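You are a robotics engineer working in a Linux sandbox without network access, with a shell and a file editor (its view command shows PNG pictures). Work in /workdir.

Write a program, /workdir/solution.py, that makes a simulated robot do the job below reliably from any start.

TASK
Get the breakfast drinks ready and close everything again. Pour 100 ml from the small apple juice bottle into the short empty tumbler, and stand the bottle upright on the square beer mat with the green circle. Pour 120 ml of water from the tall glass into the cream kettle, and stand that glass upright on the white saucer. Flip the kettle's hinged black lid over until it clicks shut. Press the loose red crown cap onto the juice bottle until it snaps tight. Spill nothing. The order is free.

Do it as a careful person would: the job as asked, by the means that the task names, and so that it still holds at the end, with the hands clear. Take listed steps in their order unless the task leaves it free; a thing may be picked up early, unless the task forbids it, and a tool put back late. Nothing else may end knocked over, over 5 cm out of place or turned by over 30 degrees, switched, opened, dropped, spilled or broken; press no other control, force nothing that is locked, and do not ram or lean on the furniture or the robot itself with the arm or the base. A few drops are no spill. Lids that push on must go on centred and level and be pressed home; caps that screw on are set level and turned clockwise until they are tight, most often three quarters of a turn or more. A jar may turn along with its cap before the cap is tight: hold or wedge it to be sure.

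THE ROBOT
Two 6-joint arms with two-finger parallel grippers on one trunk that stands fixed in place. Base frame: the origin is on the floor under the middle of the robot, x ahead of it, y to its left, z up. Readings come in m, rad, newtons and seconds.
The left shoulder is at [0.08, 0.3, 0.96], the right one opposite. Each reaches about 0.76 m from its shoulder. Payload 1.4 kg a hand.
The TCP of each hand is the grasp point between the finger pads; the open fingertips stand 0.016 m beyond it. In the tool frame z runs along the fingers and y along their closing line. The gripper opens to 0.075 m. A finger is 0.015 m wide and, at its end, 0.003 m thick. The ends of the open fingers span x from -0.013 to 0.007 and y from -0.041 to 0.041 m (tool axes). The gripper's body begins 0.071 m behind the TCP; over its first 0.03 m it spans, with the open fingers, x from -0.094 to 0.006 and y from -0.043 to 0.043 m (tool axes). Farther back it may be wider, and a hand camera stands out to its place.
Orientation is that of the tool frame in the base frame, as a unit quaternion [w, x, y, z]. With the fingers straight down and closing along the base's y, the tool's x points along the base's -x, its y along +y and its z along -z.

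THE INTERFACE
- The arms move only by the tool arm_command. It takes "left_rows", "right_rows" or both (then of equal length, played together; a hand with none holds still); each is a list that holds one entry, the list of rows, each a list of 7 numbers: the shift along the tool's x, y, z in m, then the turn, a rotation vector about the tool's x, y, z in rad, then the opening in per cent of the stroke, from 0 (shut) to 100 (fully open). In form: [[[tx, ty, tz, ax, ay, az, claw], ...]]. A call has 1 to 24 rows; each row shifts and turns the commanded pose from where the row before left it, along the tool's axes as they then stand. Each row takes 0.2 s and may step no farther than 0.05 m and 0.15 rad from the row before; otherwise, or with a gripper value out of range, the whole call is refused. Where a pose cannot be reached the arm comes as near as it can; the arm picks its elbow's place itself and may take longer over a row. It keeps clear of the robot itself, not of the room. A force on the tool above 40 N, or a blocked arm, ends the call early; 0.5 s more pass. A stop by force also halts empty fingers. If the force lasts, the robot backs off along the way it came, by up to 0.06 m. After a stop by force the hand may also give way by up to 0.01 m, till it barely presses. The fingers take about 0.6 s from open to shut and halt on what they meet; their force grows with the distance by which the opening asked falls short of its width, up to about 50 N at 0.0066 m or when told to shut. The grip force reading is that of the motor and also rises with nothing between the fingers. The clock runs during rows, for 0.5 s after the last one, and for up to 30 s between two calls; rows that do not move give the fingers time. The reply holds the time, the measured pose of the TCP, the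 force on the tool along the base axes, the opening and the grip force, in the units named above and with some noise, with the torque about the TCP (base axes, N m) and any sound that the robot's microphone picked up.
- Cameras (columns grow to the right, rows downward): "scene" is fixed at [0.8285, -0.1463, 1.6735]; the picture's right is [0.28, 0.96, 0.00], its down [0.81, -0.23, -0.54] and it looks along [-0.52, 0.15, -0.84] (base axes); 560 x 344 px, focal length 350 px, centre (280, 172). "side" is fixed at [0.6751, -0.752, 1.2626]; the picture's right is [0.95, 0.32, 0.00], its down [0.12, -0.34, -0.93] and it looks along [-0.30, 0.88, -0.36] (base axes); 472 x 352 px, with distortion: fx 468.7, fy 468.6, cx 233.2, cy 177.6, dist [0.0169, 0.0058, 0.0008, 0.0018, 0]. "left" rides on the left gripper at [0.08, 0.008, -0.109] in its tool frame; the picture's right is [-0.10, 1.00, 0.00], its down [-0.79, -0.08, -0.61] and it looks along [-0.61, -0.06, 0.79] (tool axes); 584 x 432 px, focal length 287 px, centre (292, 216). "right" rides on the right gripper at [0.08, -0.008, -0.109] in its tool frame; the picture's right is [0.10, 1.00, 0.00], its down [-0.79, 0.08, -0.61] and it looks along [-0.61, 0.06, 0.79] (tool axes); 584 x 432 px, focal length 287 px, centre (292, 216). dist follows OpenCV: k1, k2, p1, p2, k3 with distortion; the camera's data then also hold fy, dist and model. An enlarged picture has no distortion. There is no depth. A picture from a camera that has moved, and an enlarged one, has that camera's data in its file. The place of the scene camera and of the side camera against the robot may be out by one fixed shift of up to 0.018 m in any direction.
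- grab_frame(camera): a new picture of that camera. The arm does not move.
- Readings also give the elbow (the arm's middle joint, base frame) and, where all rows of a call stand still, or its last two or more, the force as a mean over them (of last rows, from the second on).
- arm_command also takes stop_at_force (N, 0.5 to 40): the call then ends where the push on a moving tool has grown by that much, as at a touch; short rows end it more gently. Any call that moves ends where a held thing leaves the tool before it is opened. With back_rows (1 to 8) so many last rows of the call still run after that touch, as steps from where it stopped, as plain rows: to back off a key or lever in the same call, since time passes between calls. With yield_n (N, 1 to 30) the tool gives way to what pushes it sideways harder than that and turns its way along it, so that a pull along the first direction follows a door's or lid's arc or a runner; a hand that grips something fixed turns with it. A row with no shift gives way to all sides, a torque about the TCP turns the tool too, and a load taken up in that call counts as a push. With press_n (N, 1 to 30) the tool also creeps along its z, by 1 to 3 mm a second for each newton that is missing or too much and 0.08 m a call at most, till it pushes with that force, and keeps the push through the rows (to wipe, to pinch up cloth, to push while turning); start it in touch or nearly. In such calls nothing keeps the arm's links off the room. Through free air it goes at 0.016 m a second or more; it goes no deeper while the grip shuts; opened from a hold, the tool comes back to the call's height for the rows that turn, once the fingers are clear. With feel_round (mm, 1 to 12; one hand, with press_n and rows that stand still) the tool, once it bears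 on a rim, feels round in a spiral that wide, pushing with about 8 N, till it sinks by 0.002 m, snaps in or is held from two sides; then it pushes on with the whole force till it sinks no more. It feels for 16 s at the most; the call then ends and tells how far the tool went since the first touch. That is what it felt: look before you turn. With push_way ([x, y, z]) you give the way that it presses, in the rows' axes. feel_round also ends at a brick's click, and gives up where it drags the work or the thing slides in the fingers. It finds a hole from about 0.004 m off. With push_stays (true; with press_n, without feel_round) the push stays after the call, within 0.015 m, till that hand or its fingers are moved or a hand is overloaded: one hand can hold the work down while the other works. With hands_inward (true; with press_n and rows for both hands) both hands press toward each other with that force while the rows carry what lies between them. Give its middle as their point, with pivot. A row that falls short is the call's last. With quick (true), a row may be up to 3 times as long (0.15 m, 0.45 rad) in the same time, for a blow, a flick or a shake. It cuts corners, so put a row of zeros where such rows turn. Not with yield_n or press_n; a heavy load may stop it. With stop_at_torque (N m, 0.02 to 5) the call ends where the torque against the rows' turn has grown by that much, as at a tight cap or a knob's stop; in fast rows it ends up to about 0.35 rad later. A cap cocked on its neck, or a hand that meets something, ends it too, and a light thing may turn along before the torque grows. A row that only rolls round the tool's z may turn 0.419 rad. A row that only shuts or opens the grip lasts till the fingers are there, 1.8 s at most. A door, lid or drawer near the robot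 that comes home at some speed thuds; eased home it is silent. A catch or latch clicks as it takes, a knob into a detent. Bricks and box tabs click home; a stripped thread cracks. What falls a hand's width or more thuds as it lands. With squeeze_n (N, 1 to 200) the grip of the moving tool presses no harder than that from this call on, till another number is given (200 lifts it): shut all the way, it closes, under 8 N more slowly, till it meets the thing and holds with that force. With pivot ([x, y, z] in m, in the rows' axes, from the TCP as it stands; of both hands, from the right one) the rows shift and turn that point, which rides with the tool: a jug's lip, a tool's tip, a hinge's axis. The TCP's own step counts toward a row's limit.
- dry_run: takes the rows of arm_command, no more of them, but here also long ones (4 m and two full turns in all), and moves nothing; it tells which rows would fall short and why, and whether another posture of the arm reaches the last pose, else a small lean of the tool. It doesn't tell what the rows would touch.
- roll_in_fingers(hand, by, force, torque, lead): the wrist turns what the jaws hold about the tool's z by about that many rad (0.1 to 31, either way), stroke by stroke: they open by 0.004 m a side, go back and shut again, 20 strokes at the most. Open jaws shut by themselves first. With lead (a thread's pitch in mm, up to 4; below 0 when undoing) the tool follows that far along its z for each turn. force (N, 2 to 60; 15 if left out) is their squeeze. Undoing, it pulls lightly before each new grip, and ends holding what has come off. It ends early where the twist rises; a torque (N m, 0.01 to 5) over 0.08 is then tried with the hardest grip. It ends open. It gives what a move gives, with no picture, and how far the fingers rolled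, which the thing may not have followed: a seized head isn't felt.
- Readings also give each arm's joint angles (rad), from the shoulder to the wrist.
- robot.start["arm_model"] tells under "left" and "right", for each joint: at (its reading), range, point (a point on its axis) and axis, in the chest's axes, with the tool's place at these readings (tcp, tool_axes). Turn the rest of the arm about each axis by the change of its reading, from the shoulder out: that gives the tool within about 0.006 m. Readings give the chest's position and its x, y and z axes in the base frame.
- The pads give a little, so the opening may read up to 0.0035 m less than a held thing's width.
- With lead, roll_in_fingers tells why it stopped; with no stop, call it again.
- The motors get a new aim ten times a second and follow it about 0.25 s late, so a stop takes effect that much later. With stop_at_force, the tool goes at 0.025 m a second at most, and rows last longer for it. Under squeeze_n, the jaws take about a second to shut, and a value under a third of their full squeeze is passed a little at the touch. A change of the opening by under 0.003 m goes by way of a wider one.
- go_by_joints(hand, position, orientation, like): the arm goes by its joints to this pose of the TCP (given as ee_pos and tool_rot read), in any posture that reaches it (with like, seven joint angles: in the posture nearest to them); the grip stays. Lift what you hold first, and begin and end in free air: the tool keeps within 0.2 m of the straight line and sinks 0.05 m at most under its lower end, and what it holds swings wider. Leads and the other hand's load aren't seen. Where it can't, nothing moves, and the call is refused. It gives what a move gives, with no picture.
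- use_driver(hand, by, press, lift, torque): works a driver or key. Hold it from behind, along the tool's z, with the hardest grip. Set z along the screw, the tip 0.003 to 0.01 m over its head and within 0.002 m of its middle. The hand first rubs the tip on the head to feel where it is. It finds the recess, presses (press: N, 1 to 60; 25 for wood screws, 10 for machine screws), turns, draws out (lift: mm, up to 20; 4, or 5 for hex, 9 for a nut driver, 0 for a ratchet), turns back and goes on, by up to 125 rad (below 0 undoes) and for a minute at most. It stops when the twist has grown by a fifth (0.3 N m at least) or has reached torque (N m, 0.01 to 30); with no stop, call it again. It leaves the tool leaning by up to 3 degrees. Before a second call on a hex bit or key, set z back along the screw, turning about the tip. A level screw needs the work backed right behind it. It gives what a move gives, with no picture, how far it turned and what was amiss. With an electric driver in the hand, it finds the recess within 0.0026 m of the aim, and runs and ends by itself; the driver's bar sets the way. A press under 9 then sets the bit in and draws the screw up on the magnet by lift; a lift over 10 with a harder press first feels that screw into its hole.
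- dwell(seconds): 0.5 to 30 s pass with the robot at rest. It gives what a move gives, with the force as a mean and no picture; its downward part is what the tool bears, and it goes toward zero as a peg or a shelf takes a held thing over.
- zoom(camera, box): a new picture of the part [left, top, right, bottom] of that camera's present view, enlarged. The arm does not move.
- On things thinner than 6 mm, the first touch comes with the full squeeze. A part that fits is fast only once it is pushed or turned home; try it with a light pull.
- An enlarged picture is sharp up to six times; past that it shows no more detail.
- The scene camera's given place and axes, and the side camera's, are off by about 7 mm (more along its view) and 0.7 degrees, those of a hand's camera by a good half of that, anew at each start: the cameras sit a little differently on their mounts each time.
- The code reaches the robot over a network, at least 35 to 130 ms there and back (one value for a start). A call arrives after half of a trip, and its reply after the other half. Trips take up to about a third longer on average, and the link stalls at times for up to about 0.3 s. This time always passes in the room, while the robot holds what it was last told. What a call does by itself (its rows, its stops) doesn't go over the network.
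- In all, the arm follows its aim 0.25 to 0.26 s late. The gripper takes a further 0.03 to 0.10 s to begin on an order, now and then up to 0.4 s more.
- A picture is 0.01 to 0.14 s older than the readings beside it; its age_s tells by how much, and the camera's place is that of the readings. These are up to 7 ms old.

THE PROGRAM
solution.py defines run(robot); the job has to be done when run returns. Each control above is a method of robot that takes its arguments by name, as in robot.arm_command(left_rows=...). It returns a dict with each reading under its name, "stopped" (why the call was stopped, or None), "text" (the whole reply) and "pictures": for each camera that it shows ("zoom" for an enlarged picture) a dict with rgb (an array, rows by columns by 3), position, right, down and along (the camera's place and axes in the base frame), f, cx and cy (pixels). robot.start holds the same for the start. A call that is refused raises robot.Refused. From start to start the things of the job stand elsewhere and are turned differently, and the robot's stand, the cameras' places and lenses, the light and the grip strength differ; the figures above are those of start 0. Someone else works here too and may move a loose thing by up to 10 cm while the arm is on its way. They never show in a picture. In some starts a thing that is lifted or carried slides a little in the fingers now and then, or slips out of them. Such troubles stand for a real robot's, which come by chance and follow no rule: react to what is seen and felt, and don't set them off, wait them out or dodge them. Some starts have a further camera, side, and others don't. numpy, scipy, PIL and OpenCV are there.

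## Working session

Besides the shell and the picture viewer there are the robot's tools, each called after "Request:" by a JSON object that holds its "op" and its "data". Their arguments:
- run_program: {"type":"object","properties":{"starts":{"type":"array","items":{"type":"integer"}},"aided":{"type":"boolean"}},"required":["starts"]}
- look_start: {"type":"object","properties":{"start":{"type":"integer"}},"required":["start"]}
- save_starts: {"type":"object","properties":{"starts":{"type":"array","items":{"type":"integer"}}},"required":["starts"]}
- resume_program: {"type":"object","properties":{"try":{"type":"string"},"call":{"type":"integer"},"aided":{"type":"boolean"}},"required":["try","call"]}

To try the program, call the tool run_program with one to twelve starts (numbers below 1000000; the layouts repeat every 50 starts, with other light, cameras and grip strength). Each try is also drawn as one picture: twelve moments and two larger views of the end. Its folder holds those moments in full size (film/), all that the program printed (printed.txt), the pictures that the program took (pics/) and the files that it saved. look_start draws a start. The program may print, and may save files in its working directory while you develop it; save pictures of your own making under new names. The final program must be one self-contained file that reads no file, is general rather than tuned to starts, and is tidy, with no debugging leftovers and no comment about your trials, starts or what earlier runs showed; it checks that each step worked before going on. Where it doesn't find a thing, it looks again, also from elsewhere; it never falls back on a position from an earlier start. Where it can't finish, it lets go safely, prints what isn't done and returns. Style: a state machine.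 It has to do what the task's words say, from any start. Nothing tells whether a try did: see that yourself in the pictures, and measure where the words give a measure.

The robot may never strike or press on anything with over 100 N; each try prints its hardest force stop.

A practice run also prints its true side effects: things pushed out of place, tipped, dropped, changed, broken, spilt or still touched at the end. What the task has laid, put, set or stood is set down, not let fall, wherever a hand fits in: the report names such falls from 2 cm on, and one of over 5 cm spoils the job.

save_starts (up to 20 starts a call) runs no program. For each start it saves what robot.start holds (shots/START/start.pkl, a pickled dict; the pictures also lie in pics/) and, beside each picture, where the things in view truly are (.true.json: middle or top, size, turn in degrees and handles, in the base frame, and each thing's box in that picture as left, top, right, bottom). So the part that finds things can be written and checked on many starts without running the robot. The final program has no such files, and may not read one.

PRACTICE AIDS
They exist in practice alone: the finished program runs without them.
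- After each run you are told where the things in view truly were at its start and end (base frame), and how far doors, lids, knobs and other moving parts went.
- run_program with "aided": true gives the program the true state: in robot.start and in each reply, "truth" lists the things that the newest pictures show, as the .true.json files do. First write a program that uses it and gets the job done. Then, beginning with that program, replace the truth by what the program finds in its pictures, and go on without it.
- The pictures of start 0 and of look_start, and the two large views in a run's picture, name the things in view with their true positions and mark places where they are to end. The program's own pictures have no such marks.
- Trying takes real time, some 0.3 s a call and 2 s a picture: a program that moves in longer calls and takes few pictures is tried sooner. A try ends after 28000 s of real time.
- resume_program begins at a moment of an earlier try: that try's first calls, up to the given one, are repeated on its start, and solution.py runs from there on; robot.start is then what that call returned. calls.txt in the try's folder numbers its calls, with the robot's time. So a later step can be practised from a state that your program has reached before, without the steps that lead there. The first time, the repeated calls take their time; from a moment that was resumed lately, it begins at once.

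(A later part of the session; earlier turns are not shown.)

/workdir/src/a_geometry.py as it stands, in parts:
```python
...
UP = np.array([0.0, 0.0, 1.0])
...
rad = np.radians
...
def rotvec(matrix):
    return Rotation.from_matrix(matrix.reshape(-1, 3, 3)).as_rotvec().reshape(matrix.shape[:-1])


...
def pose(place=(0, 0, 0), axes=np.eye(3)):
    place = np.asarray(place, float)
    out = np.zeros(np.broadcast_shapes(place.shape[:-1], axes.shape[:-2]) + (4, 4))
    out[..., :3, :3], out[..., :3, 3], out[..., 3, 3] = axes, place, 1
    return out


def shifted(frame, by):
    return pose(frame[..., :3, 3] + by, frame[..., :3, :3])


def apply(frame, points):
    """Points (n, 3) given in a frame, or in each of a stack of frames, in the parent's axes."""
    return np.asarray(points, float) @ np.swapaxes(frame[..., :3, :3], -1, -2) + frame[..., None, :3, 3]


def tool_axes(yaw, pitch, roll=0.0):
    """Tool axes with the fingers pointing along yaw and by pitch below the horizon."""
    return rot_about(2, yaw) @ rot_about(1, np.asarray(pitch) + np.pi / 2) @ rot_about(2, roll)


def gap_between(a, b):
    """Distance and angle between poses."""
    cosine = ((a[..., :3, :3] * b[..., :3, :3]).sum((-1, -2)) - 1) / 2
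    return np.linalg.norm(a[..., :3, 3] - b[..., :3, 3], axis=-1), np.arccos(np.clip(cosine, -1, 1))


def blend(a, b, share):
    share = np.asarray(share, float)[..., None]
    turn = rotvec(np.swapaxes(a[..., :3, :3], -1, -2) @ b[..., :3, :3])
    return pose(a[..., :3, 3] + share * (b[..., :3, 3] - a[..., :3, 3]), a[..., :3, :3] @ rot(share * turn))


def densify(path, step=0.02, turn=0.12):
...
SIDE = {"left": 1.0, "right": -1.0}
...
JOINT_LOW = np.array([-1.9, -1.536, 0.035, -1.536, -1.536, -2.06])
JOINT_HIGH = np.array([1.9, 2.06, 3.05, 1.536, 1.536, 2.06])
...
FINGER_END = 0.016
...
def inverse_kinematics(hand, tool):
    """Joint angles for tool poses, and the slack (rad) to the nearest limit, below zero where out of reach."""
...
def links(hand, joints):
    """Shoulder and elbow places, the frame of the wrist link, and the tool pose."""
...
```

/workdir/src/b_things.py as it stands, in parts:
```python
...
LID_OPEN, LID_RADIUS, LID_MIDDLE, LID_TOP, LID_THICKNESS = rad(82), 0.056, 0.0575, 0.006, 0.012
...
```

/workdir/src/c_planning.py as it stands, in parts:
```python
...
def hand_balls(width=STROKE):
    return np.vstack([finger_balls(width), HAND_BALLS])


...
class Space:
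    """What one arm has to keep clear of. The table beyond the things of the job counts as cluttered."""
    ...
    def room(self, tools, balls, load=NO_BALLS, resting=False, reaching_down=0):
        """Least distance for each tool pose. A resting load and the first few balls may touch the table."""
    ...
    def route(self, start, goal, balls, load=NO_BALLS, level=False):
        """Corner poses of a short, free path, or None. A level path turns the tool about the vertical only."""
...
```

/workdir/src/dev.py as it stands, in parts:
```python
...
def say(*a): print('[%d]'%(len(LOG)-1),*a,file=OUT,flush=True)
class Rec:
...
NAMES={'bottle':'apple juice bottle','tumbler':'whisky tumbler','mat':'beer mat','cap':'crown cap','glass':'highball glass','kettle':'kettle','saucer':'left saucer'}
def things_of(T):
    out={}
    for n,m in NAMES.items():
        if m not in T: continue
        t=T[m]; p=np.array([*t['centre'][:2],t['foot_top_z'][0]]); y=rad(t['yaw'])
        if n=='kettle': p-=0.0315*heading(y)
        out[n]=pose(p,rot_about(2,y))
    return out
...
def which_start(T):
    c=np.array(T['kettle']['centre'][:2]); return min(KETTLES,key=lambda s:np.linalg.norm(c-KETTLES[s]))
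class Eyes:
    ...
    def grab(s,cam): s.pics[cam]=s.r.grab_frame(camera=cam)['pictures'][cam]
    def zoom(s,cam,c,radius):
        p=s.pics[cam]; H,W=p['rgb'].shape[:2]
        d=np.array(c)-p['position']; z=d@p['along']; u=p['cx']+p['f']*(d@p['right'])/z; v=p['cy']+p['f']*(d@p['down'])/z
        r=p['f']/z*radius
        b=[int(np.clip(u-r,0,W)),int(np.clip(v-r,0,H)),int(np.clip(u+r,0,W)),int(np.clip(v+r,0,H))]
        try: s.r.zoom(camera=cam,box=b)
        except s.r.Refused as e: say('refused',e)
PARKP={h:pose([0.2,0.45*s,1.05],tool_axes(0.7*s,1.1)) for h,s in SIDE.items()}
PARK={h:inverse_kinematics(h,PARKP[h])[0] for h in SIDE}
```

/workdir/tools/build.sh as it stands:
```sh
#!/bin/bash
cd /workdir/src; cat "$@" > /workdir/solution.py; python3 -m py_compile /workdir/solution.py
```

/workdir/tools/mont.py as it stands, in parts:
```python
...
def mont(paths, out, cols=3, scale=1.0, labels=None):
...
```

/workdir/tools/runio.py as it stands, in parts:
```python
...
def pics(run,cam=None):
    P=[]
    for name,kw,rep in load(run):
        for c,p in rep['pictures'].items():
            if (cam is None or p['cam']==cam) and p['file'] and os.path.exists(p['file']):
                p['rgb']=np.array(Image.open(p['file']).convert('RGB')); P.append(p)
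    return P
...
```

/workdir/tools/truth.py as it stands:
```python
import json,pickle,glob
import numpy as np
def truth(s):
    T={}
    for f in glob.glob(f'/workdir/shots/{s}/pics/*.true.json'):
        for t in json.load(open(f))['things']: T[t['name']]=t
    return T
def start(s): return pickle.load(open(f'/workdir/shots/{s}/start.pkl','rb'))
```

```bash
cd /workdir; cat > src/d_arm.py <<'E'


# ---------------------------------------------------------------------------------------------------------------
# Driving an arm. Its joints are springs with friction, so each command leads the goal by the sag that the load will
# cause and by the drag of each joint that has to move.
# ---------------------------------------------------------------------------------------------------------------

STIFFNESS = np.array([80.0, 80.0, 80.0, 10.0, 10.0, 10.0])
DRAG = rad([0.2, 0.35, 0.35, 0.3, 0.28, 0.3])
ROW_TIME, ROW_STEP, ROW_TURN, MOST_ROWS = 0.2, 0.048, 0.145, 24


def lever_arms(hand, joints, point):
    """How fast a point on the tool rises with each joint."""
    nudged = joints[..., None, :] + 1e-4 * np.vstack([np.zeros(6), np.eye(6)])
    heights = apply(links(hand, nudged)[3], [point])[..., 0, 2]
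    return (heights[..., 1:] - heights[..., :1]) / 1e-4


class Arm:
    """goal is where the tool should be, aim what the robot was told, reading where the motors say that it is."""

    def __init__(self, robot, hand):
        self.robot, self.hand = robot, hand
        self.take(robot.start)
        self.goal = self.aim = self.reading
        self.claw, self.trim, self.sense = 100.0, np.zeros(6), np.zeros(6)
        self.weight, self.load_point = 0.0, np.zeros(3)

    def take(self, reply):
        w, x, y, z = reply[self.hand + "_tool_rot"]
        self.reading = pose(reply[self.hand + "_ee_pos"], Rotation.from_quat([x, y, z, w]).as_matrix())
        self.width, self.reply = reply[self.hand + "_width"], reply

    def joints(self, tool):
        return inverse_kinematics(self.hand, tool)[0]

    def aims_for(self, goals, weights):
        joints = self.joints(goals)
        lead = self.trim + np.reshape(weights, (-1, 1)) * lever_arms(self.hand, joints, self.load_point) / STIFFNESS
        for row, move in zip(lead, np.diff(joints, axis=0, prepend=self.joints(self.goal)[None])):
            self.sense = np.clip(self.sense + move / 0.0005, -1, 1)
            row += DRAG * self.sense
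        return links(self.hand, np.clip(joints + lead, JOINT_LOW, JOINT_HIGH))[3]

    def send(self, aims, **options):
        aims = densify(np.concatenate([[self.aim], aims]), ROW_STEP, ROW_TURN)
        for first in range(1, len(aims), MOST_ROWS):
            part = aims[first - 1:first + MOST_ROWS]
            steps = np.linalg.inv(part[:-1]) @ part[1:]
            rows = np.column_stack([steps[:, :3, 3], rotvec(steps[:, :3, :3]), np.full(len(steps), self.claw)])
            self.take(self.robot.arm_command(**{self.hand + "_rows": [rows.tolist()]}, **options))
            self.aim = part[-1]
            if self.reply["stopped"]:
                self.goal = self.aim = self.reading
                break
        return self.reply

    def anchor(self):
        """Tells the robot the aim outright, since rows only say how it changes."""
        x, y, z, w = Rotation.from_matrix(self.aim[:3, :3]).as_quat().tolist()
        self.take(self.robot.go_by_joints(hand=self.hand, position=self.aim[:3, 3].tolist(), orientation=[w, x, y, z]))

    def play(self, goals, weights=None, **options):
        """One call with a row for each goal."""
        weights = np.full(len(goals), self.weight) if weights is None else weights
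        aims = self.aims_for(np.array(goals), weights)
        self.goal, self.weight = goals[-1], weights[-1]
        return self.send(aims, **options)

    def follow(self, path, speed=0.2, spin=0.6, weight=None, **options):
        """Goes smoothly from the present goal through the poses, while the load changes to the given weight."""
        path = np.concatenate([[self.goal], path])
        first, last = self.weight, self.weight if weight is None else weight
        distance, angle = gap_between(path[:-1], path[1:])
        marks = np.r_[0, np.cumsum(np.maximum(distance / speed, angle / spin) / ROW_TIME + 1e-6)]
        marks *= max(1, abs(last - first) / marks[-1])
        calls = int(np.ceil(marks[-1] / 21))
        length = marks[-1] / calls
        count = int(np.ceil(length)) + (2 if length > 1.5 else 0)
        ease = np.minimum(1, np.minimum(np.arange(1, count + 1), np.arange(count, 0, -1)) / 3)
        for call in range(calls):
            done = length * (call + np.cumsum(ease) / ease.sum())
            at = np.interp(done, marks, np.arange(len(path)))
            index = np.minimum(at.astype(int), len(path) - 2)
            reply = self.play(blend(path[index], path[index + 1], at - index),
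                              first + (last - first) * done / marks[-1], **options)
            if reply["stopped"]:
                break
        return reply

    def error(self):
        return np.r_[self.goal[:3, 3] - self.reading[:3, 3], rotvec(self.goal[:3, :3] @ self.reading[:3, :3].T)]

    def rebase(self):
        """Takes the present reading as the goal, without a change of the aim."""
        self.trim = self.trim + self.joints(self.goal) - self.joints(self.reading)
        self.goal = self.reading

    def settle(self, within=0.002, tries=4):
        goal = self.goal
        for _ in range(tries):
            error = self.error()
            say('    settle', (error[:3] * 1e3).round(1), np.degrees(error[3:]).round(1))
            if np.linalg.norm(error[:3]) < within and np.linalg.norm(error[3:]) < 0.012:
                break
            self.rebase()
            self.play([goal] * 2)

    def grip(self, claw, **options):
        self.claw = claw
        return self.send([self.aim] * 4, **options)
E
cat > src/exp10.py <<'E'
def run(robot):
    robot=Rec(robot); A={h:Arm(robot,h) for h in SIDE}; E=Eyes(robot)
    for h in SIDE: A[h].follow([shifted(A[h].aim,[-0.08,0,0.1]),PARKP[h]]); A[h].anchor()
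    E.grab('scene'); S=which_start(robot.T); W=things_of(robot.T)
    a=A['left']; h='left'; sp=Space(h,W,LID_OPEN,PARK,['cap']); cap=W['cap'][:3,3]; mouth=W['bottle'][:3,3]+0.19*UP
    g=pose([-0.003,0,FINGER_END-0.0015-0.004]); gi=np.linalg.inv(g)
    def best(p,space):
        T=pose(p,tool_axes(rad(np.arange(-180,180,5.)),np.pi/2))@gi
        r=np.minimum(np.minimum(space.room(T,hand_balls(0.05),reaching_down=6),space.room(shifted(T,0.02*UP),hand_balls(0.05),reaching_down=6)),0.03)-0.003*np.abs(a.joints(T)[:,5]); say('room',r.max(),np.degrees(a.joints(T[r.argmax()]))); return T[r.argmax()]
    def tell(w):
        t=robot.T['crown cap']; b=robot.T[NAMES['bottle']]; say(w,'cap',t['centre'],t.get('tilt'),'model',(a.reading@g)[:3,3],'bottle',b['centre'],b['tilt'],'w',a.width,'err',(a.error()[:3]*1e3).round(1),a.reply[h+'_contact_force'])
    T=best(cap+0.004*UP,sp); a.grip(66)
    a.follow(sp.route(a.goal,shifted(T,0.06*UP),hand_balls(0.05))); a.settle(0.0007)
    q0=a.joints(a.aim)
    for k,s in enumerate(np.r_[np.arange(0.2,1.3,0.2),np.arange(1.0,-1.3,-0.2),np.arange(-1.0,1.3,0.2)]):
        a.send([links(h,q0+rad(s))[3]]); say('sweep %.1f'%s,np.degrees(a.joints(a.aim)-a.joints(a.reading)).round(2))
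        if S==1 and k in (5,8,11,14,17,20,23,26,29): E.grab(h)
    a.follow([shifted(T,0.015*UP)],speed=0.05); a.settle(0.0007)
    a.follow([shifted(T,0.001*UP)],speed=0.03); tell('down'); a.grip(0); tell('grip')
    a.follow([shifted(T,0.04*UP)],speed=0.05); tell('up')
    sp=Space(h,W,LID_OPEN,PARK,['cap','bottle']); T=best(mouth+0.012*UP,sp); a.trim=np.zeros(6)
    a.follow(Space(h,W,LID_OPEN,PARK,['cap']).route(a.goal,shifted(T,0.018*UP),hand_balls(0.03))); a.settle(); tell('over'); E.grab(h)
    for z in (0.022,0.015,0.010,0.007,0.005):
        a.rebase(); a.follow([shifted(a.goal,mouth+z*UP-robot.T['crown cap']['centre'])],speed=0.02); tell('aim %g'%z); E.zoom(h,mouth,0.035)
    a.rebase(); T=a.goal; a.load_point=g[:3,3]
    for k in range(4):
        a.follow([shifted(T,-0.002*(k+1)*UP)],speed=0.02); tell('touch')
    E.zoom(h,mouth,0.035); p0=a.reading[:3,3]
    for w in (1,2,4,6,8,10,13,16,19,22,25,28,31,34):
        r=a.follow([a.goal],weight=-w); tell('press %g'%w)
        if 'heard' in r['text'] or r['stopped'] or np.linalg.norm((a.reading[:3,3]-p0)[:2])>0.008: break
    E.zoom(h,mouth,0.035)
    a.follow([a.goal],weight=0); tell('unloaded')
    a.grip(70); tell('open'); a.follow([shifted(a.goal,0.03*UP)],speed=0.05); tell('off'); E.zoom(h,mouth,0.035); E.zoom('side',mouth,0.04)
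E
tools/build.sh a_geometry.py b_things.py c_planning.py dev.py d_arm.py exp10.py
cat > /tmp/t.py <<'E'
import sys; sys.path.insert(0,'/workdir/tools')
from truth import *
for s in range(35):
    T=truth(s); b=np.array(T['apple juice bottle']['centre'][:2]); m=np.array(T['beer mat']['centre'][:2]) if 'beer mat' in T else None
    print(s,b,'%.2f'%np.linalg.norm(b-[0.06,0.3]),m,None if m is None else '%.2f'%np.linalg.norm(m-[0.06,0.3]))
E
python3 /tmp/t.py
```

```text
0 [0.604 0.117] 0.57 [0.256 0.205] 0.22
1 [0.444 0.188] 0.40 [0.416 0.303] 0.36
2 [0.693 0.192] 0.64 [0.359 0.298] 0.30
3 [0.581 0.209] 0.53 [0.383 0.319] 0.32
4 [0.662 0.174] 0.62 [0.466 0.363] 0.41
5 [0.667 0.086] 0.64 [0.486 0.241] 0.43
6 [0.596 0.129] 0.56 [0.432 0.307] 0.37
7 [0.581 0.233] 0.53 [0.382 0.214] 0.33
8 [0.673 0.133] 0.64 [0.421 0.262] 0.36
9 [ 0.646 -0.024] 0.67 [0.472 0.236] 0.42
10 [0.501 0.098] 0.49 [0.347 0.276] 0.29
11 [0.638 0.044] 0.63 [0.405 0.301] 0.35
12 [0.571 0.107] 0.55 [0.314 0.299] 0.25
13 [0.606 0.21 ] 0.55 [0.308 0.374] 0.26
14 [0.471 0.128] 0.45 [0.376 0.248] 0.32
15 [0.486 0.042] 0.50 [0.389 0.272] 0.33
16 [0.628 0.191] 0.58 [0.354 0.312] 0.29
17 [0.607 0.055] 0.60 [0.361 0.235] 0.31
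18 [0.711 0.077] 0.69 [0.453 0.306] 0.39
19 [0.476 0.159] 0.44 [0.275 0.204] 0.24
20 [0.451 0.236] 0.40 [0.336 0.315] 0.28
21 [0.623 0.126] 0.59 [0.455 0.225] 0.40
22 [0.599 0.096] 0.58 [0.375 0.274] 0.32
23 [0.568 0.011] 0.58 [0.34  0.195] 0.30
24 [0.513 0.165] 0.47 [0.321 0.31 ] 0.26
25 [0.647 0.036] 0.64 [0.318 0.29 ] 0.26
26 [0.446 0.134] 0.42 [0.385 0.263] 0.33
27 [0.431 0.084] 0.43 [0.326 0.209] 0.28
28 [0.521 0.141] 0.49 [0.399 0.306] 0.34
29 [0.602 0.188] 0.55 [0.402 0.234] 0.35
30 [0.514 0.056] 0.52 [0.356 0.243] 0.30
31 [0.681 0.274] 0.62 [0.42  0.377] 0.37
32 [ 0.622 -0.028] 0.65 [0.379 0.164] 0.35
33 [0.556 0.184] 0.51 [0.401 0.284] 0.34
34 [0.599 0.041] 0.60 [0.392 0.234] 0.34
```

Request:
{"op": "run_program", "data": {"starts": [1,20,26], "aided": true}}

```text
start 1: the program ran to its end; ended at 80 s after 85 calls; force stops 0; side effects: none; picture: runs/013_start1/film.png
truly, at the start (base frame, m): apple juice bottle middle [0.444, 0.188, 0.841], turned -75.0 degrees; whisky tumbler middle [0.571, 0.162, 0.79], turned 123.0 degrees; beer mat middle [0.416, 0.303, 0.747], turned -80.0 degrees; highball glass middle [0.545, 0.047, 0.821], turned -138.0 degrees; kettle middle [0.553, -0.143, 0.844], turned 23.0 degrees; left saucer middle [0.281, -0.187, 0.753], turned -2.0 degrees; kettle lid middle [0.573, -0.134, 1.002], turned to 81.8 degrees (shut 0.0, open 82.0); crown cap middle [0.3, 0.11, 0.75], turned 90.0 degrees; kettle switch middle [0.613, -0.222, 0.768], turned to 0.0 degrees (shut 0.0, open 14.0); table menu middle [0.77, 0.19, 0.816], turned -90.0 degrees
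truly, at the end (base frame, m): apple juice bottle middle [0.444, 0.188, 0.841], turned -75.0 degrees; whisky tumbler middle [0.571, 0.162, 0.79], turned 123.0 degrees; beer mat middle [0.416, 0.303, 0.747], turned -80.0 degrees; highball glass middle [0.545, 0.047, 0.821], turned -138.0 degrees; kettle middle [0.553, -0.143, 0.844], turned 23.0 degrees; left saucer middle [0.281, -0.187, 0.753], turned -2.0 degrees; kettle lid middle [0.573, -0.134, 1.002], turned to 81.8 degrees (shut 0.0, open 82.0); crown cap middle [0.444, 0.188, 0.935], turned -129.0 degrees; table menu middle [0.77, 0.19, 0.816], turned -90.0 degrees; salt cellar middle [0.79, 0.07, 0.785], turned 90.0 degrees; pepper pot middle [0.79, 0.02, 0.785], turned 90.0 degrees
truly, parts that move: kettle lid turns from 0 (shut) to 82 (open) degrees: 81.8 at the start, 81.8 to 81.8 on the way, 81.8 at the end; kettle switch turns from 0 (shut) to 14 (open) degrees: 0 at the start, 0 to 0 on the way, 0 at the end

start 20: the program ran to its end; ended at 89 s after 83 calls; force stops 0; side effects: none; picture: runs/013_start20/film.png
truly, at the start (base frame, m): apple juice bottle middle [0.451, 0.236, 0.841], turned 87.0 degrees; whisky tumbler middle [0.605, 0.25, 0.79], turned 67.0 degrees; beer mat middle [0.336, 0.315, 0.747], turned -144.0 degrees; highball glass middle [0.48, 0.051, 0.821], turned 131.0 degrees; kettle middle [0.64, -0.093, 0.844], turned -103.0 degrees; left saucer middle [0.323, -0.026, 0.753], turned -5.0 degrees; kettle lid middle [0.636, -0.114, 1.002], turned to 81.8 degrees (shut 0.0, open 82.0); crown cap middle [0.35, 0.11, 0.75], turned 90.0 degrees; kettle switch middle [0.541, -0.095, 0.768], turned to 0.0 degrees (shut 0.0, open 14.0)
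truly, at the end (base frame, m): apple juice bottle middle [0.451, 0.236, 0.841], turned 87.0 degrees; whisky tumbler middle [0.605, 0.25, 0.79], turned 67.0 degrees; beer mat middle [0.336, 0.315, 0.747], turned -144.0 degrees; highball glass middle [0.48, 0.051, 0.821], turned 131.0 degrees; kettle middle [0.64, -0.093, 0.844], turned -103.0 degrees; left saucer middle [0.323, -0.026, 0.753], turned -5.0 degrees; kettle lid middle [0.636, -0.114, 1.002], turned to 81.8 degrees (shut 0.0, open 82.0); crown cap middle [0.451, 0.236, 0.935], turned 79.0 degrees; kettle switch middle [0.541, -0.095, 0.768], turned to 0.0 degrees (shut 0.0, open 14.0); table menu middle [0.82, 0.19, 0.816], turned -90.0 degrees
truly, parts that move: kettle lid turns from 0 (shut) to 82 (open) degrees: 81.8 at the start, 81.8 to 81.8 on the way, 81.8 at the end; kettle switch turns from 0 (shut) to 14 (open) degrees: 0 at the start, 0 to 0 on the way, 0 at the end

start 26: the program ran to its end; ended at 87 s after 82 calls; force stops 0; side effects: none; picture: runs/013_start26/film.png
truly, at the start (base frame, m): apple juice bottle middle [0.446, 0.134, 0.841], turned 3.0 degrees; whisky tumbler middle [0.672, 0.265, 0.79], turned 84.0 degrees; beer mat middle [0.385, 0.263, 0.747], turned 76.0 degrees; highball glass middle [0.308, -0.049, 0.821], turned -128.0 degrees; kettle middle [0.538, -0.239, 0.844], turned 176.0 degrees; left saucer middle [0.288, -0.168, 0.753], turned 92.0 degrees; kettle lid middle [0.516, -0.237, 1.002], turned to 81.8 degrees (shut 0.0, open 82.0); kettle switch middle [0.521, -0.14, 0.768], turned to 0.0 degrees (shut 0.0, open 14.0); crown cap middle [0.3, 0.06, 0.75], turned 90.0 degrees; table menu middle [0.77, 0.14, 0.816], turned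 -90.0 degrees
truly, at the end (base frame, m): apple juice bottle middle [0.446, 0.134, 0.841], turned 4.0 degrees; whisky tumbler middle [0.672, 0.265, 0.79], turned 84.0 degrees; beer mat middle [0.385, 0.263, 0.747], turned 76.0 degrees; highball glass middle [0.308, -0.049, 0.821], turned -128.0 degrees; kettle middle [0.538, -0.239, 0.844], turned 176.0 degrees; left saucer middle [0.288, -0.168, 0.753], turned 92.0 degrees; kettle lid middle [0.516, -0.237, 1.002], turned to 81.8 degrees (shut 0.0, open 82.0); crown cap middle [0.446, 0.134, 0.935], turned 162.0 degrees; kettle switch middle [0.521, -0.14, 0.768], turned to 0.0 degrees (shut 0.0, open 14.0); table menu middle [0.77, 0.14, 0.816], turned -90.0 degrees; salt cellar middle [0.79, 0.02, 0.785], turned 90.0 degrees; pepper pot middle [0.79, -0.03, 0.785], turned 90.0 degrees
truly, parts that move: kettle lid turns from 0 (shut) to 82 (open) degrees: 81.8 at the start, 81.8 to 81.8 on the way, 81.8 at the end; kettle switch turns from 0 (shut) to 14 (open) degrees: 0 at the start, 0 to 0 on the way, 0 at the end
```

```bash
cd /workdir; cat runs/013_start1/out.txt | cut -c1-220; for s in 20 26; do grep -v sweep runs/013_start$s/out.txt | cut -c1-220 | tail -26; done
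```

```text
[5] room 0.02992461750955901 [-38.5603  34.1354 114.4295  31.4351  -0.       1.4397]
[7]     settle [ 0.8 -0.1 -1. ] [ 0.4 -0.  -0.1]
[8]     settle [ 0.6 -0.1 -0.5] [-0.2  0.2  0.2]
[9]     settle [-0.3 -0.8  0.6] [-0.2 -0.2 -0.1]
[10]     settle [0.1 0.9 0.4] [ 0.1 -0.1 -0.1]
[12] sweep 0.2 [ 0.18 -0.14  0.09  0.03  0.23  0.25]
[13] sweep 0.4 [ 0.31 -0.03  0.06  0.26  0.28  0.49]
[14] sweep 0.6 [ 0.25  0.16 -0.04  0.09  0.22  0.59]
[15] sweep 0.8 [ 0.19  0.37  0.14 -0.02  0.15  0.02]
[16] sweep 1.0 [0.28 0.55 0.09 0.15 0.2  0.22]
[17] sweep 1.2 [ 0.22  0.48  0.29 -0.09  0.38  0.18]
[19] sweep 1.0 [ 0.14  0.39  0.   -0.2   0.15  0.09]
[20] sweep 0.8 [ 0.1   0.09 -0.12 -0.16 -0.12 -0.06]
[21] sweep 0.6 [-0.03 -0.16 -0.22 -0.39 -0.21 -0.3 ]
[23] sweep 0.4 [-0.18 -0.3  -0.29  0.09 -0.32 -0.1 ]
[24] sweep 0.2 [-0.16 -0.37 -0.47 -0.05 -0.22 -0.19]
[25] sweep 0.0 [-0.14 -0.5  -0.32 -0.2  -0.45 -0.22]
[27] sweep -0.2 [-0.19 -0.69 -0.46  0.04 -0.21 -0.27]
[28] sweep -0.4 [-0.02 -0.79 -0.   -0.2  -0.41 -0.2 ]
[29] sweep -0.6 [-0.15 -0.83 -0.14 -0.15 -0.29 -0.34]
[31] sweep -0.8 [-0.08 -1.01 -0.18 -0.39 -0.42 -0.37]
[32] sweep -1.0 [-0.07 -0.58 -0.34  0.05 -0.35 -0.25]
[33] sweep -1.2 [-0.08 -0.58 -0.33  0.31 -0.13 -0.39]
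[35] sweep -1.0 [ 0.02 -0.37 -0.2   0.29 -0.08  0.06]
[36] sweep -0.8 [ 0.23 -0.23  0.07  0.33  0.05  0.16]
[37] sweep -0.6 [0.16 0.01 0.01 0.34 0.16 0.24]
[39] sweep -0.4 [0.24 0.16 0.23 0.24 0.12 0.21]
[40] sweep -0.2 [0.15 0.03 0.15 0.19 0.26 0.22]
[41] sweep -0.0 [0.14 0.27 0.06 0.31 0.21 0.21]
[43] sweep 0.2 [0.15 0.35 0.29 0.38 0.12 0.32]
[44] sweep 0.4 [0.1  0.52 0.16 0.26 0.43 0.43]
[45] sweep 0.6 [0.26 0.54 0.27 0.04 0.37 0.08]
[47] sweep 0.8 [0.21 0.54 0.29 0.12 0.48 0.04]
[48] sweep 1.0 [0.2  0.5  0.17 0.33 0.49 0.13]
[49] sweep 1.2 [0.21 0.32 0.32 0.15 0.34 0.06]
[51]     settle [-3.8 -2.   0.7] [-0.4  0.5  0.6]
[52]     settle [4.4 1.8 1.1] [ 0.  -0.6 -0.6]
[53]     settle [-0.4 -0.4  0.6] [0.  0.1 0.2]
[54]     settle [0.8 0.3 0.2] [ 0.1 -0.  -0. ]
[56] down cap [0.3, 0.11, 0.75] 0 model [0.3023 0.1109 0.7532] bottle [0.444, 0.188, 0.841] 0 w 0.0499 err [-2.3 -1.  -2.2] [-0.2, -0.3, 1.7]
[57] grip cap [0.306, 0.118, 0.75] 0 model [0.3018 0.1117 0.7521] bottle [0.444, 0.188, 0.841] 0 w 0.0286 err [-1.8 -1.7 -1.1] [-0.9, -1.0, 0.5]
[58] up cap [0.306, 0.119, 0.788] 0 model [0.3009 0.1119 0.7899] bottle [0.444, 0.188, 0.841] 0 w 0.0286 err [-0.9 -1.9  0.1] [0.1, -0.3, -2.7]
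[58] room 0.01953780979369346 [ -10.7603   24.9653   78.9182   76.1165    0.     -110.7603]
[59]     settle [-1.9 -0.2  0.2] [0.1 0.2 0. ]
[59] over cap [0.446, 0.194, 0.96] 4 model [0.4459 0.1881 0.9658] bottle [0.444, 0.188, 0.841] 0 w 0.0282 err [-1.9 -0.2  0.2] [-8.4, 2.6, -3.4]
[61] aim 0.022 cap [0.442, 0.189, 0.956] 5 model [0.4423 0.1825 0.9621] bottle [0.444, 0.188, 0.841] 0 w 0.0282 err [ 1.5 -0.3  1.7] [3.9, 0.0, 2.0]
[63] aim 0.015 cap [0.444, 0.188, 0.952] 4 model [0.4437 0.1815 0.9572] bottle [0.444, 0.188, 0.841] 0 w 0.0282 err [ 0.7  0.  -0.1] [-4.2, 1.0, -0.5]
[65] aim 0.01 cap [0.444, 0.187, 0.948] 4 model [0.4448 0.1805 0.9542] bottle [0.444, 0.188, 0.841] 0 w 0.0282 err [-1.1  1.  -3. ] [1.7, 0.4, 1.0]
[67] aim 0.007 cap [0.443, 0.188, 0.942] 5 model [0.4437 0.1831 0.9476] bottle [0.444, 0.188, 0.841] 0 w 0.0282 err [ 1.  -1.6  1.6] [3.3, -0.8, 2.1]
[69] aim 0.005 cap [0.444, 0.187, 0.942] 5 model [0.4446 0.1828 0.9474] bottle [0.444, 0.188, 0.841] 0 w 0.0282 err [ 0.2  0.3 -0.8] [-5.3, 1.3, -2.9]
[71] touch cap [0.445, 0.187, 0.939] 4 model [0.4456 0.1827 0.9447] bottle [0.444, 0.188, 0.841] 0 w 0.0282 err [-1.   0.1  0.7] [-0.6, -0.3, 1.3]
[72] touch cap [0.445, 0.187, 0.938] 5 model [0.4454 0.183  0.9436] bottle [0.444, 0.188, 0.841] 0 w 0.0282 err [-0.8 -0.2 -0.2] [-1.1, -0.8, 1.6]
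[73] touch cap [0.444, 0.187, 0.937] 5 model [0.4453 0.183  0.9426] bottle [0.444, 0.188, 0.841] 0 w 0.0282 err [-0.7 -0.2 -1.2] [2.6, -0.7, 3.8]
[74] touch cap [0.444, 0.187, 0.937] 5 model [0.4454 0.1828 0.9418] bottle [0.444, 0.188, 0.841] 0 w 0.0282 err [-0.8  0.  -2.4] [2.6, -1.6, 4.8]
[76] press 1 cap [0.444, 0.188, 0.936] 4 model [0.445  0.1832 0.9414] bottle [0.444, 0.188, 0.841] 0 w 0.0282 err [-0.4 -0.4 -2. ] [1.3, -0.5, 4.7]
[77] press 2 cap [0.444, 0.188, 0.936] 4 model [0.445  0.1829 0.9413] bottle [0.444, 0.188, 0.841] 0 w 0.0282 err [-0.4 -0.1 -1.9] [2.0, -0.3, 5.3]
[78] press 4 cap [0.444, 0.188, 0.936] 4 model [0.4449 0.1835 0.9406] bottle [0.444, 0.188, 0.841] 0 w 0.0282 err [-0.3 -0.7 -1.2] [-0.7, -0.1, 7.3]
[79]    REPLY arm_command None ['heard: snap']
[79] press 6 cap [0.445, 0.187, 0.936] 3 model [0.446  0.1835 0.9397] bottle [0.445, 0.188, 0.841] 0 w 0.0283 err [-1.3 -0.7 -0.3] [1.4, -0.8, 8.1]
[81] unloaded cap [0.448, 0.186, 0.936] 1 model [0.4475 0.1811 0.9414] bottle [0.446, 0.187, 0.842] 1 w 0.0283 err [-2.8  1.6 -2. ] [-2.7, 0.4, -0.6]
[82] open cap [0.444, 0.188, 0.935] 0 model [0.4477 0.1815 0.9399] bottle [0.444, 0.188, 0.841] 0 w 0.0524 err [-3.   1.2 -0.5] [-1.0, 0.0, 1.3]
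[83] off cap [0.444, 0.188, 0.935] 0 model [0.4443 0.1823 0.9692] bottle [0.444, 0.188, 0.841] 0 w 0.0524 err [0.3 0.5 0.2] [-5.0, 1.0, -2.0]
[50] room 0.020863633658894213 [-14.8717  24.1544  80.0818  75.7637  -0.     110.1283]
[51]     settle [ 2.2 -1.  -1.8] [-0.4  0.   0.1]
[52]     settle [-3.2  1.8 -0.3] [ 0.4  0.3 -0. ]
[53]     settle [ 2.4 -1.1  5. ] [-0.  -0.9 -0. ]
[54]     settle [ 0.3 -0.  -0.9] [-0.1 -0.1 -0.1]
[54] over cap [0.449, 0.23, 0.963] 1 model [0.4507 0.2361 0.9669] bottle [0.451, 0.236, 0.841] 0 w 0.0283 err [ 0.3 -0.  -0.9] [-0.9, 0.1, -1.5]
[56] aim 0.022 cap [0.453, 0.233, 0.958] 1 model [0.4545 0.2407 0.9621] bottle [0.451, 0.236, 0.841] 0 w 0.0283 err [-1.8  1.4 -0.2] [3.0, -0.7, 1.2]
[58] aim 0.015 cap [0.451, 0.235, 0.951] 1 model [0.4525 0.2429 0.955 ] bottle [0.451, 0.236, 0.841] 0 w 0.0283 err [0.  0.8 0.1] [4.6, -2.2, 1.1]
[60] aim 0.01 cap [0.45, 0.237, 0.946] 1 model [0.4512 0.2447 0.9497] bottle [0.451, 0.236, 0.841] 0 w 0.0283 err [ 1.3 -0.8  0.3] [5.5, -1.6, 1.2]
[62] aim 0.007 cap [0.45, 0.237, 0.943] 1 model [0.4515 0.2432 0.9467] bottle [0.451, 0.236, 0.841] 0 w 0.0283 err [0.7 0.4 0. ] [0.3, 0.4, 0.7]
[64] aim 0.005 cap [0.451, 0.237, 0.943] 1 model [0.4526 0.2425 0.9467] bottle [0.451, 0.236, 0.841] 0 w 0.0283 err [ 0.  -0.3 -2. ] [-1.9, 0.2, 0.3]
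[66] touch cap [0.452, 0.236, 0.942] 1 model [0.4536 0.2429 0.9459] bottle [0.451, 0.236, 0.841] 0 w 0.0283 err [-1.  -0.4 -1.2] [-2.1, 1.2, 0.1]
[67] touch cap [0.453, 0.236, 0.942] 0 model [0.4543 0.2424 0.9451] bottle [0.451, 0.236, 0.841] 0 w 0.0283 err [-1.7  0.1 -2.4] [-0.5, -0.7, 2.6]
[68] touch cap [0.453, 0.236, 0.94] 0 model [0.4544 0.2429 0.9435] bottle [0.451, 0.236, 0.841] 0 w 0.0283 err [-1.8 -0.4 -2.8] [4.4, -0.5, 2.9]
[69] touch cap [0.453, 0.236, 0.94] 0 model [0.4544 0.2425 0.9432] bottle [0.451, 0.236, 0.841] 0 w 0.0283 err [-1.8  0.  -4.5] [0.6, 0.0, 3.5]
[71] press 1 cap [0.453, 0.236, 0.94] 0 model [0.4543 0.2424 0.9431] bottle [0.451, 0.236, 0.841] 0 w 0.0283 err [-1.7  0.1 -4.4] [0.1, -0.3, 4.7]
[72] press 2 cap [0.453, 0.236, 0.94] 0 model [0.4543 0.2422 0.943 ] bottle [0.451, 0.236, 0.841] 0 w 0.0283 err [-1.7  0.3 -4.3] [0.3, 0.0, 5.0]
[73] press 4 cap [0.453, 0.236, 0.94] 0 model [0.4541 0.242  0.9426] bottle [0.451, 0.236, 0.841] 0 w 0.0283 err [-1.5  0.6 -3.9] [-3.4, 0.5, 5.2]
[74] press 6 cap [0.453, 0.237, 0.94] 0 model [0.4538 0.2422 0.942 ] bottle [0.451, 0.236, 0.841] 0 w 0.0283 err [-1.2  0.3 -3.3] [-3.1, 0.7, 6.8]
[75] press 8 cap [0.453, 0.237, 0.94] 1 model [0.4538 0.2433 0.9417] bottle [0.451, 0.236, 0.841] 0 w 0.0283 err [-1.2 -0.8 -3. ] [2.9, -1.0, 10.6]
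[76] press 10 cap [0.451, 0.236, 0.936] 5 model [0.4522 0.242  0.9373] bottle [0.451, 0.236, 0.841] 0 w 0.0283 err [0.3 0.5 1.4] [1.0, -0.2, 10.3]
[77]    REPLY arm_command None ['heard: snap']
[77] press 13 cap [0.451, 0.236, 0.935] 0 model [0.4516 0.2425 0.9363] bottle [0.451, 0.236, 0.841] 0 w 0.0284 err [0.8 0.  2.4] [-0.2, -0.4, 12.4]
[79] unloaded cap [0.451, 0.236, 0.935] 0 model [0.4531 0.2435 0.9383] bottle [0.451, 0.236, 0.841] 0 w 0.0284 err [-0.6 -0.9  0.4] [-2.5, 0.9, 1.9]
[80] open cap [0.451, 0.236, 0.935] 0 model [0.4532 0.2431 0.9383] bottle [0.451, 0.236, 0.841] 0 w 0.0523 err [-0.7 -0.5  0.4] [-0.7, -0.6, 0.0]
[81] off cap [0.451, 0.236, 0.935] 0 model [0.4545 0.2416 0.9703] bottle [0.451, 0.236, 0.841] 0 w 0.0523 err [-1.9  1.  -1.6] [0.8, -0.3, -0.2]
[49] room 0.01117707743696264 [ -18.1216   29.5885   72.0773   78.3343    0.     -113.1216]
[50]     settle [ 1.7  0.5 -2.4] [-0.   0.2 -0. ]
[51]     settle [-3.1  0.6  1. ] [0.1 0.3 0.1]
[52]     settle [ 2.8 -0.6  3.1] [-0.3 -1.  -0. ]
[53]     settle [-0.8  0.5 -1.4] [-0.   0.3  0.4]
[53] over cap [0.442, 0.127, 0.962] 1 model [0.4469 0.1335 0.9674] bottle [0.446, 0.134, 0.841] 0 w 0.0286 err [-0.8  0.5 -1.4] [7.2, -1.6, 1.3]
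[55] aim 0.022 cap [0.444, 0.135, 0.958] 1 model [0.4493 0.1423 0.9626] bottle [0.446, 0.134, 0.841] 0 w 0.0286 err [ 1.6 -1.8  0.8] [-3.4, 0.4, -1.3]
[57] aim 0.015 cap [0.448, 0.134, 0.954] 1 model [0.4524 0.1401 0.9589] bottle [0.446, 0.134, 0.841] 0 w 0.0286 err [-1.   1.2 -3.3] [-0.5, -0.5, 2.2]
[59] aim 0.01 cap [0.445, 0.135, 0.94] 1 model [0.4497 0.1404 0.9456] bottle [0.446, 0.134, 0.841] 0 w 0.0286 err [ 0.5 -0.3  5.3] [5.8, -1.7, 1.5]
[61] aim 0.007 cap [0.446, 0.134, 0.944] 2 model [0.4499 0.1405 0.949 ] bottle [0.446, 0.134, 0.841] 0 w 0.0286 err [ 0.9 -1.1 -0.4] [-2.1, 0.4, -1.1]
[63] aim 0.005 cap [0.447, 0.134, 0.944] 1 model [0.4509 0.1391 0.9492] bottle [0.446, 0.134, 0.841] 0 w 0.0286 err [-1.   1.4 -3.2] [6.2, -2.0, 2.2]
[65] touch cap [0.447, 0.134, 0.94] 1 model [0.4512 0.1392 0.9457] bottle [0.446, 0.134, 0.841] 0 w 0.0286 err [-0.3 -0.1  1.5] [4.8, -1.2, 1.4]
[66] touch cap [0.447, 0.134, 0.94] 2 model [0.4517 0.139  0.9454] bottle [0.446, 0.134, 0.841] 0 w 0.0286 err [-0.8  0.1 -0.2] [3.2, -0.6, 1.5]
[67] touch cap [0.447, 0.134, 0.94] 2 model [0.4518 0.139  0.9453] bottle [0.446, 0.134, 0.841] 0 w 0.0286 err [-0.8  0.1 -2.1] [4.6, -0.3, 2.4]
[68] touch cap [0.448, 0.134, 0.94] 2 model [0.4519 0.139  0.9452] bottle [0.446, 0.134, 0.841] 0 w 0.0286 err [-0.9  0.1 -4. ] [4.6, -1.7, 3.7]
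[70] press 1 cap [0.448, 0.133, 0.94] 2 model [0.4517 0.1389 0.9451] bottle [0.446, 0.134, 0.841] 0 w 0.0286 err [-0.7  0.2 -3.9] [4.2, 0.0, 4.7]
[71] press 2 cap [0.447, 0.133, 0.94] 2 model [0.4517 0.1389 0.9445] bottle [0.446, 0.134, 0.841] 0 w 0.0286 err [-0.7  0.2 -3.3] [-0.5, 0.2, 3.4]
[72] press 4 cap [0.447, 0.133, 0.94] 2 model [0.4516 0.1394 0.9441] bottle [0.446, 0.134, 0.841] 0 w 0.0286 err [-0.6 -0.3 -2.9] [-0.3, 0.7, 4.7]
[73] press 6 cap [0.447, 0.133, 0.94] 2 model [0.4514 0.1402 0.9441] bottle [0.446, 0.134, 0.841] 0 w 0.0286 err [-0.4 -1.1 -2.9] [-0.8, -0.2, 6.3]
[74] press 8 cap [0.447, 0.133, 0.94] 2 model [0.4513 0.1398 0.9436] bottle [0.446, 0.134, 0.841] 0 w 0.0286 err [-0.3 -0.7 -2.4] [2.9, 0.2, 9.8]
[75] press 10 cap [0.447, 0.133, 0.94] 2 model [0.4514 0.1408 0.9431] bottle [0.446, 0.134, 0.841] 0 w 0.0286 err [-0.5 -1.7 -1.9] [0.0, -0.2, 10.1]
[76]    REPLY arm_command None ['heard: snap']
[76] press 13 cap [0.446, 0.134, 0.935] 1 model [0.4498 0.1403 0.9381] bottle [0.446, 0.134, 0.841] 0 w 0.0286 err [ 1.  -1.1  3.1] [2.9, -0.5, 12.7]
[78] unloaded cap [0.445, 0.134, 0.936] 0 model [0.4494 0.1392 0.9404] bottle [0.445, 0.134, 0.841] 0 w 0.0286 err [ 1.5 -0.1  0.8] [-0.4, -0.4, 0.1]
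[79] open cap [0.446, 0.134, 0.935] 0 model [0.4491 0.1393 0.9404] bottle [0.446, 0.134, 0.841] 0 w 0.0527 err [ 1.7 -0.2  0.8] [-2.1, 1.0, -0.8]
[80] off cap [0.446, 0.134, 0.935] 0 model [0.4514 0.1389 0.9714] bottle [0.446, 0.134, 0.841] 0 w 0.0527 err [-0.5  0.2 -0.2] [-2.9, 1.1, -1.1]
```

```bash
cd /workdir; python3 - <<'E'
import sys; sys.path.insert(0,'tools')
from runio import *; from mont import mont
ims=[];lab=[]
for s in (8,10,0,1,2,7):
    for p in pics('008_start%d'%s,'side'):
        if p['zoom']: ims.append(p['rgb']); lab.append('%d:%d'%(s,p['i']))
print(lab,[i.shape for i in ims][:3])
mont(ims[:12],'view/a.png',4,0.9,lab)
for s in (8,7,10):
    print([(p['i'],p['cam'],p['zoom']) for p in pics('007_start%d'%s)])
E
```

```text
['8:4', '8:29', '8:41', '8:49', '10:4', '10:28', '10:39', '10:47', '0:4', '0:28', '0:40', '0:49', '1:4', '2:4', '2:31', '2:39', '7:4', '7:28', '7:37'] [(351, 472, 3), (351, 472, 3), (351, 472, 3)]
[(0, 'scene', False), (0, 'right', False), (0, 'left', False), (0, 'side', False), (3, 'scene', False), (4, 'scene', True), (8, 'left', False), (12, 'left', False), (15, 'left', False), (17, 'left', False), (23, 'left', False), (34, 'left', False), (36, 'side', True), (38, 'scene', True), (40, 'side', True), (42, 'scene', True), (44, 'side', True), (46, 'scene', True), (48, 'side', True), (50, 'scene', True), (52, 'side', True), (54, 'scene', True), (56, 'side', True), (58, 'scene', True), (60, 'side', True), (62, 'scene', True), (63, 'left', False), (66, 'scene', True), (67, 'left', False), (72, 'left', False), (85, 'scene', True), (86, 'scene', True), (87, 'scene', True), (89, 'right', False), (92, 'right', False), (94, 'right', False), (96, 'right', False), (102, 'right', False), (110, 'right', False), (112, 'side', True), (115, 'side',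 True), (118, 'side', True), (121, 'side', True), (124, 'side', True), (127, 'side', True), (130, 'side', True), (132, 'right', False), (135, 'scene', True), (136, 'right', False), (142, 'right', False), (155, 'scene', True), (156, 'scene', True)]
[(0, 'scene', False), (0, 'right', False), (0, 'left', False), (0, 'side', False), (3, 'scene', False), (4, 'scene', True), (7, 'left', False), (12, 'left', False), (15, 'left', False), (17, 'left', False), (23, 'left', False), (34, 'left', False), (36, 'side', True), (38, 'scene', True), (40, 'side', True), (42, 'scene', True), (44, 'side', True), (46, 'scene', True), (48, 'side', True), (50, 'scene', True), (52, 'side', True), (54, 'scene', True), (56, 'side', True), (58, 'scene', True), (60, 'side', True), (62, 'scene', True), (63, 'left', False), (66, 'scene', True), (67, 'left', False), (73, 'left', False), (86, 'scene', True), (87, 'scene', True), (88, 'scene', True), (91, 'right', False), (93, 'right', False), (97, 'right', False), (99, 'right', False), (105, 'right', False), (116, 'right', False), (118, 'side', True), (121, 'side', True), (124, 'side', True), (127, 'side', True), (130, 'side', True), (133, 'side', True), (136, 'side', True), (138, 'right', False), (141, 'scene', True), (142, 'right', False), (146, 'right', False), (159, 'scene', True), (160, 'scene', True)]
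[(0, 'scene', False), (0, 'right', False), (0, 'left', False), (0, 'side', False), (3, 'scene', False), (4, 'scene', True), (7, 'right', False), (12, 'right', False), (15, 'right', False), (17, 'right', False), (23, 'right', False), (34, 'right', False), (36, 'side', True), (38, 'scene', True), (40, 'side', True), (42, 'scene', True), (44, 'side', True), (46, 'scene', True), (48, 'side', True), (50, 'scene', True), (52, 'side', True), (54, 'scene', True), (56, 'side', True), (58, 'scene', True), (60, 'side', True), (62, 'scene', True), (63, 'right', False), (66, 'scene', True), (67, 'right', False), (73, 'right', False), (87, 'scene', True), (88, 'scene', True), (89, 'scene', True), (92, 'left', False), (94, 'left', False), (97, 'left', False), (99, 'left', False), (104, 'left', False), (114, 'left', False), (116, 'side', True), (119, 'side', True), (122, 'side', True), (125, 'side', True), (128, 'side', True), (131, 'side', True), (134, 'side', True), (136, 'left', False), (139, 'scene', True), (140, 'left', False), (146, 'left', False), (159, 'scene', True), (160, 'scene', True)]
```

View /workdir/view/a.png

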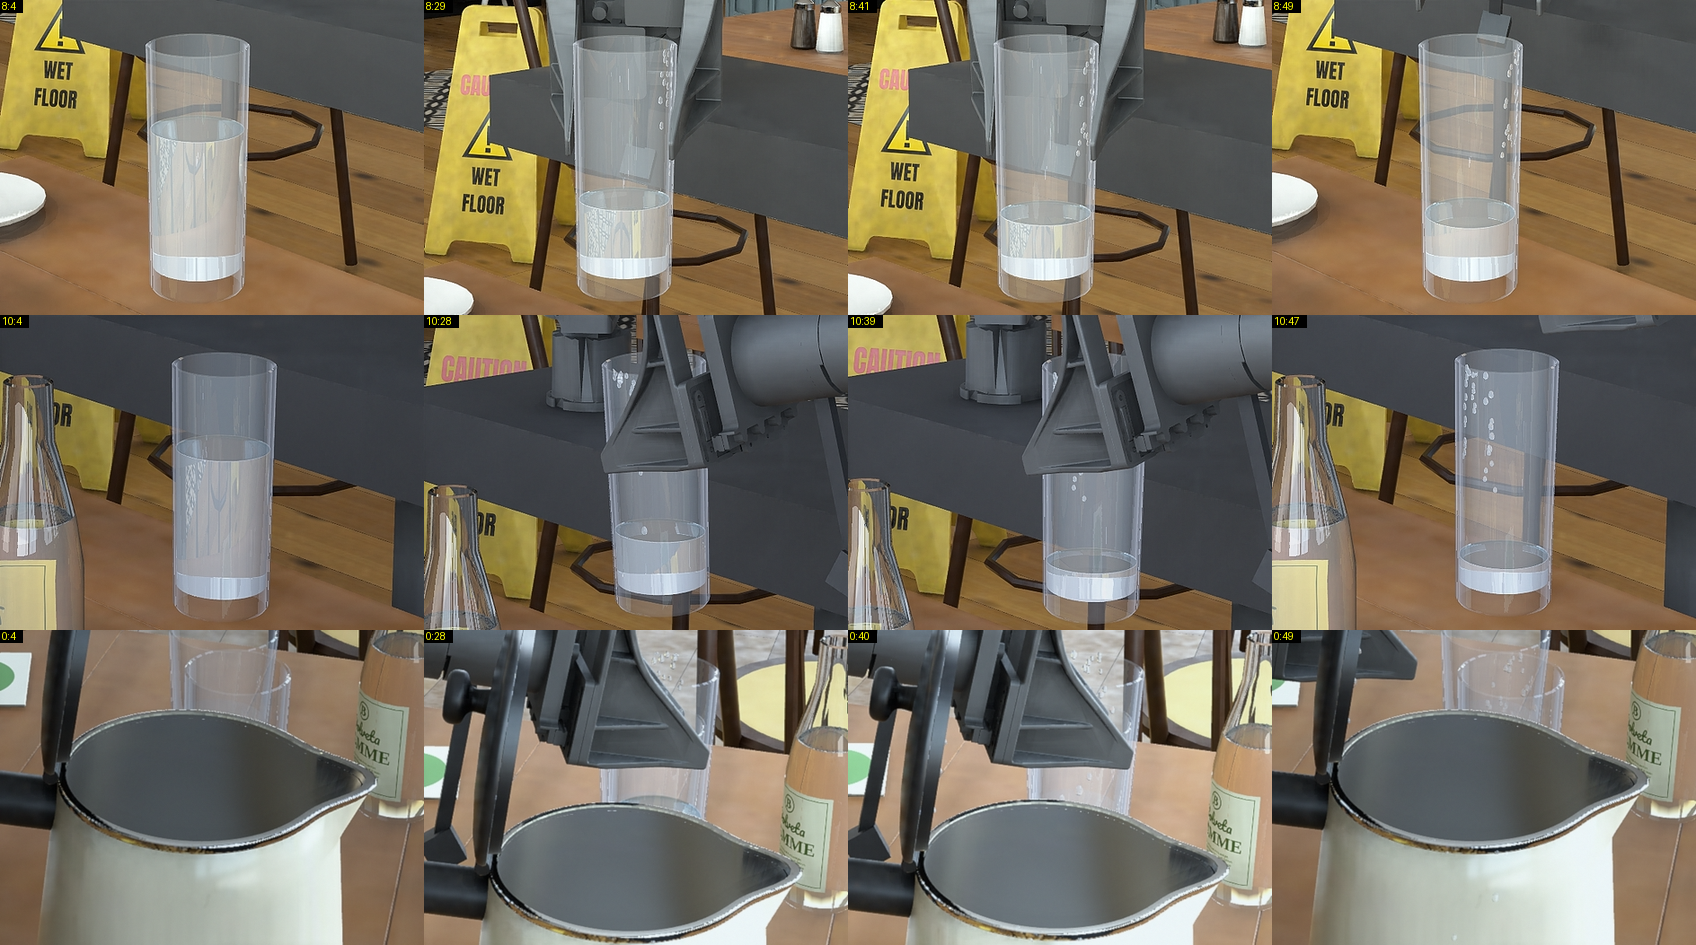

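```bash
cd /workdir; python3 - <<'E'
import sys; sys.path.insert(0,'tools')
from runio import *; from mont import mont
ims=[];lab=[]
for s,I in ((8,(89,96,102,136)),(7,(91,99,105,142)),(10,(92,99,104,140))):
    for p in pics('007_start%d'%s):
        if p['i'] in I: ims.append(p['rgb']); lab.append('%d:%d'%(s,p['i']))
mont(ims,'view/a.png',4,0.8,lab)
E
```

```text
(no output)
```

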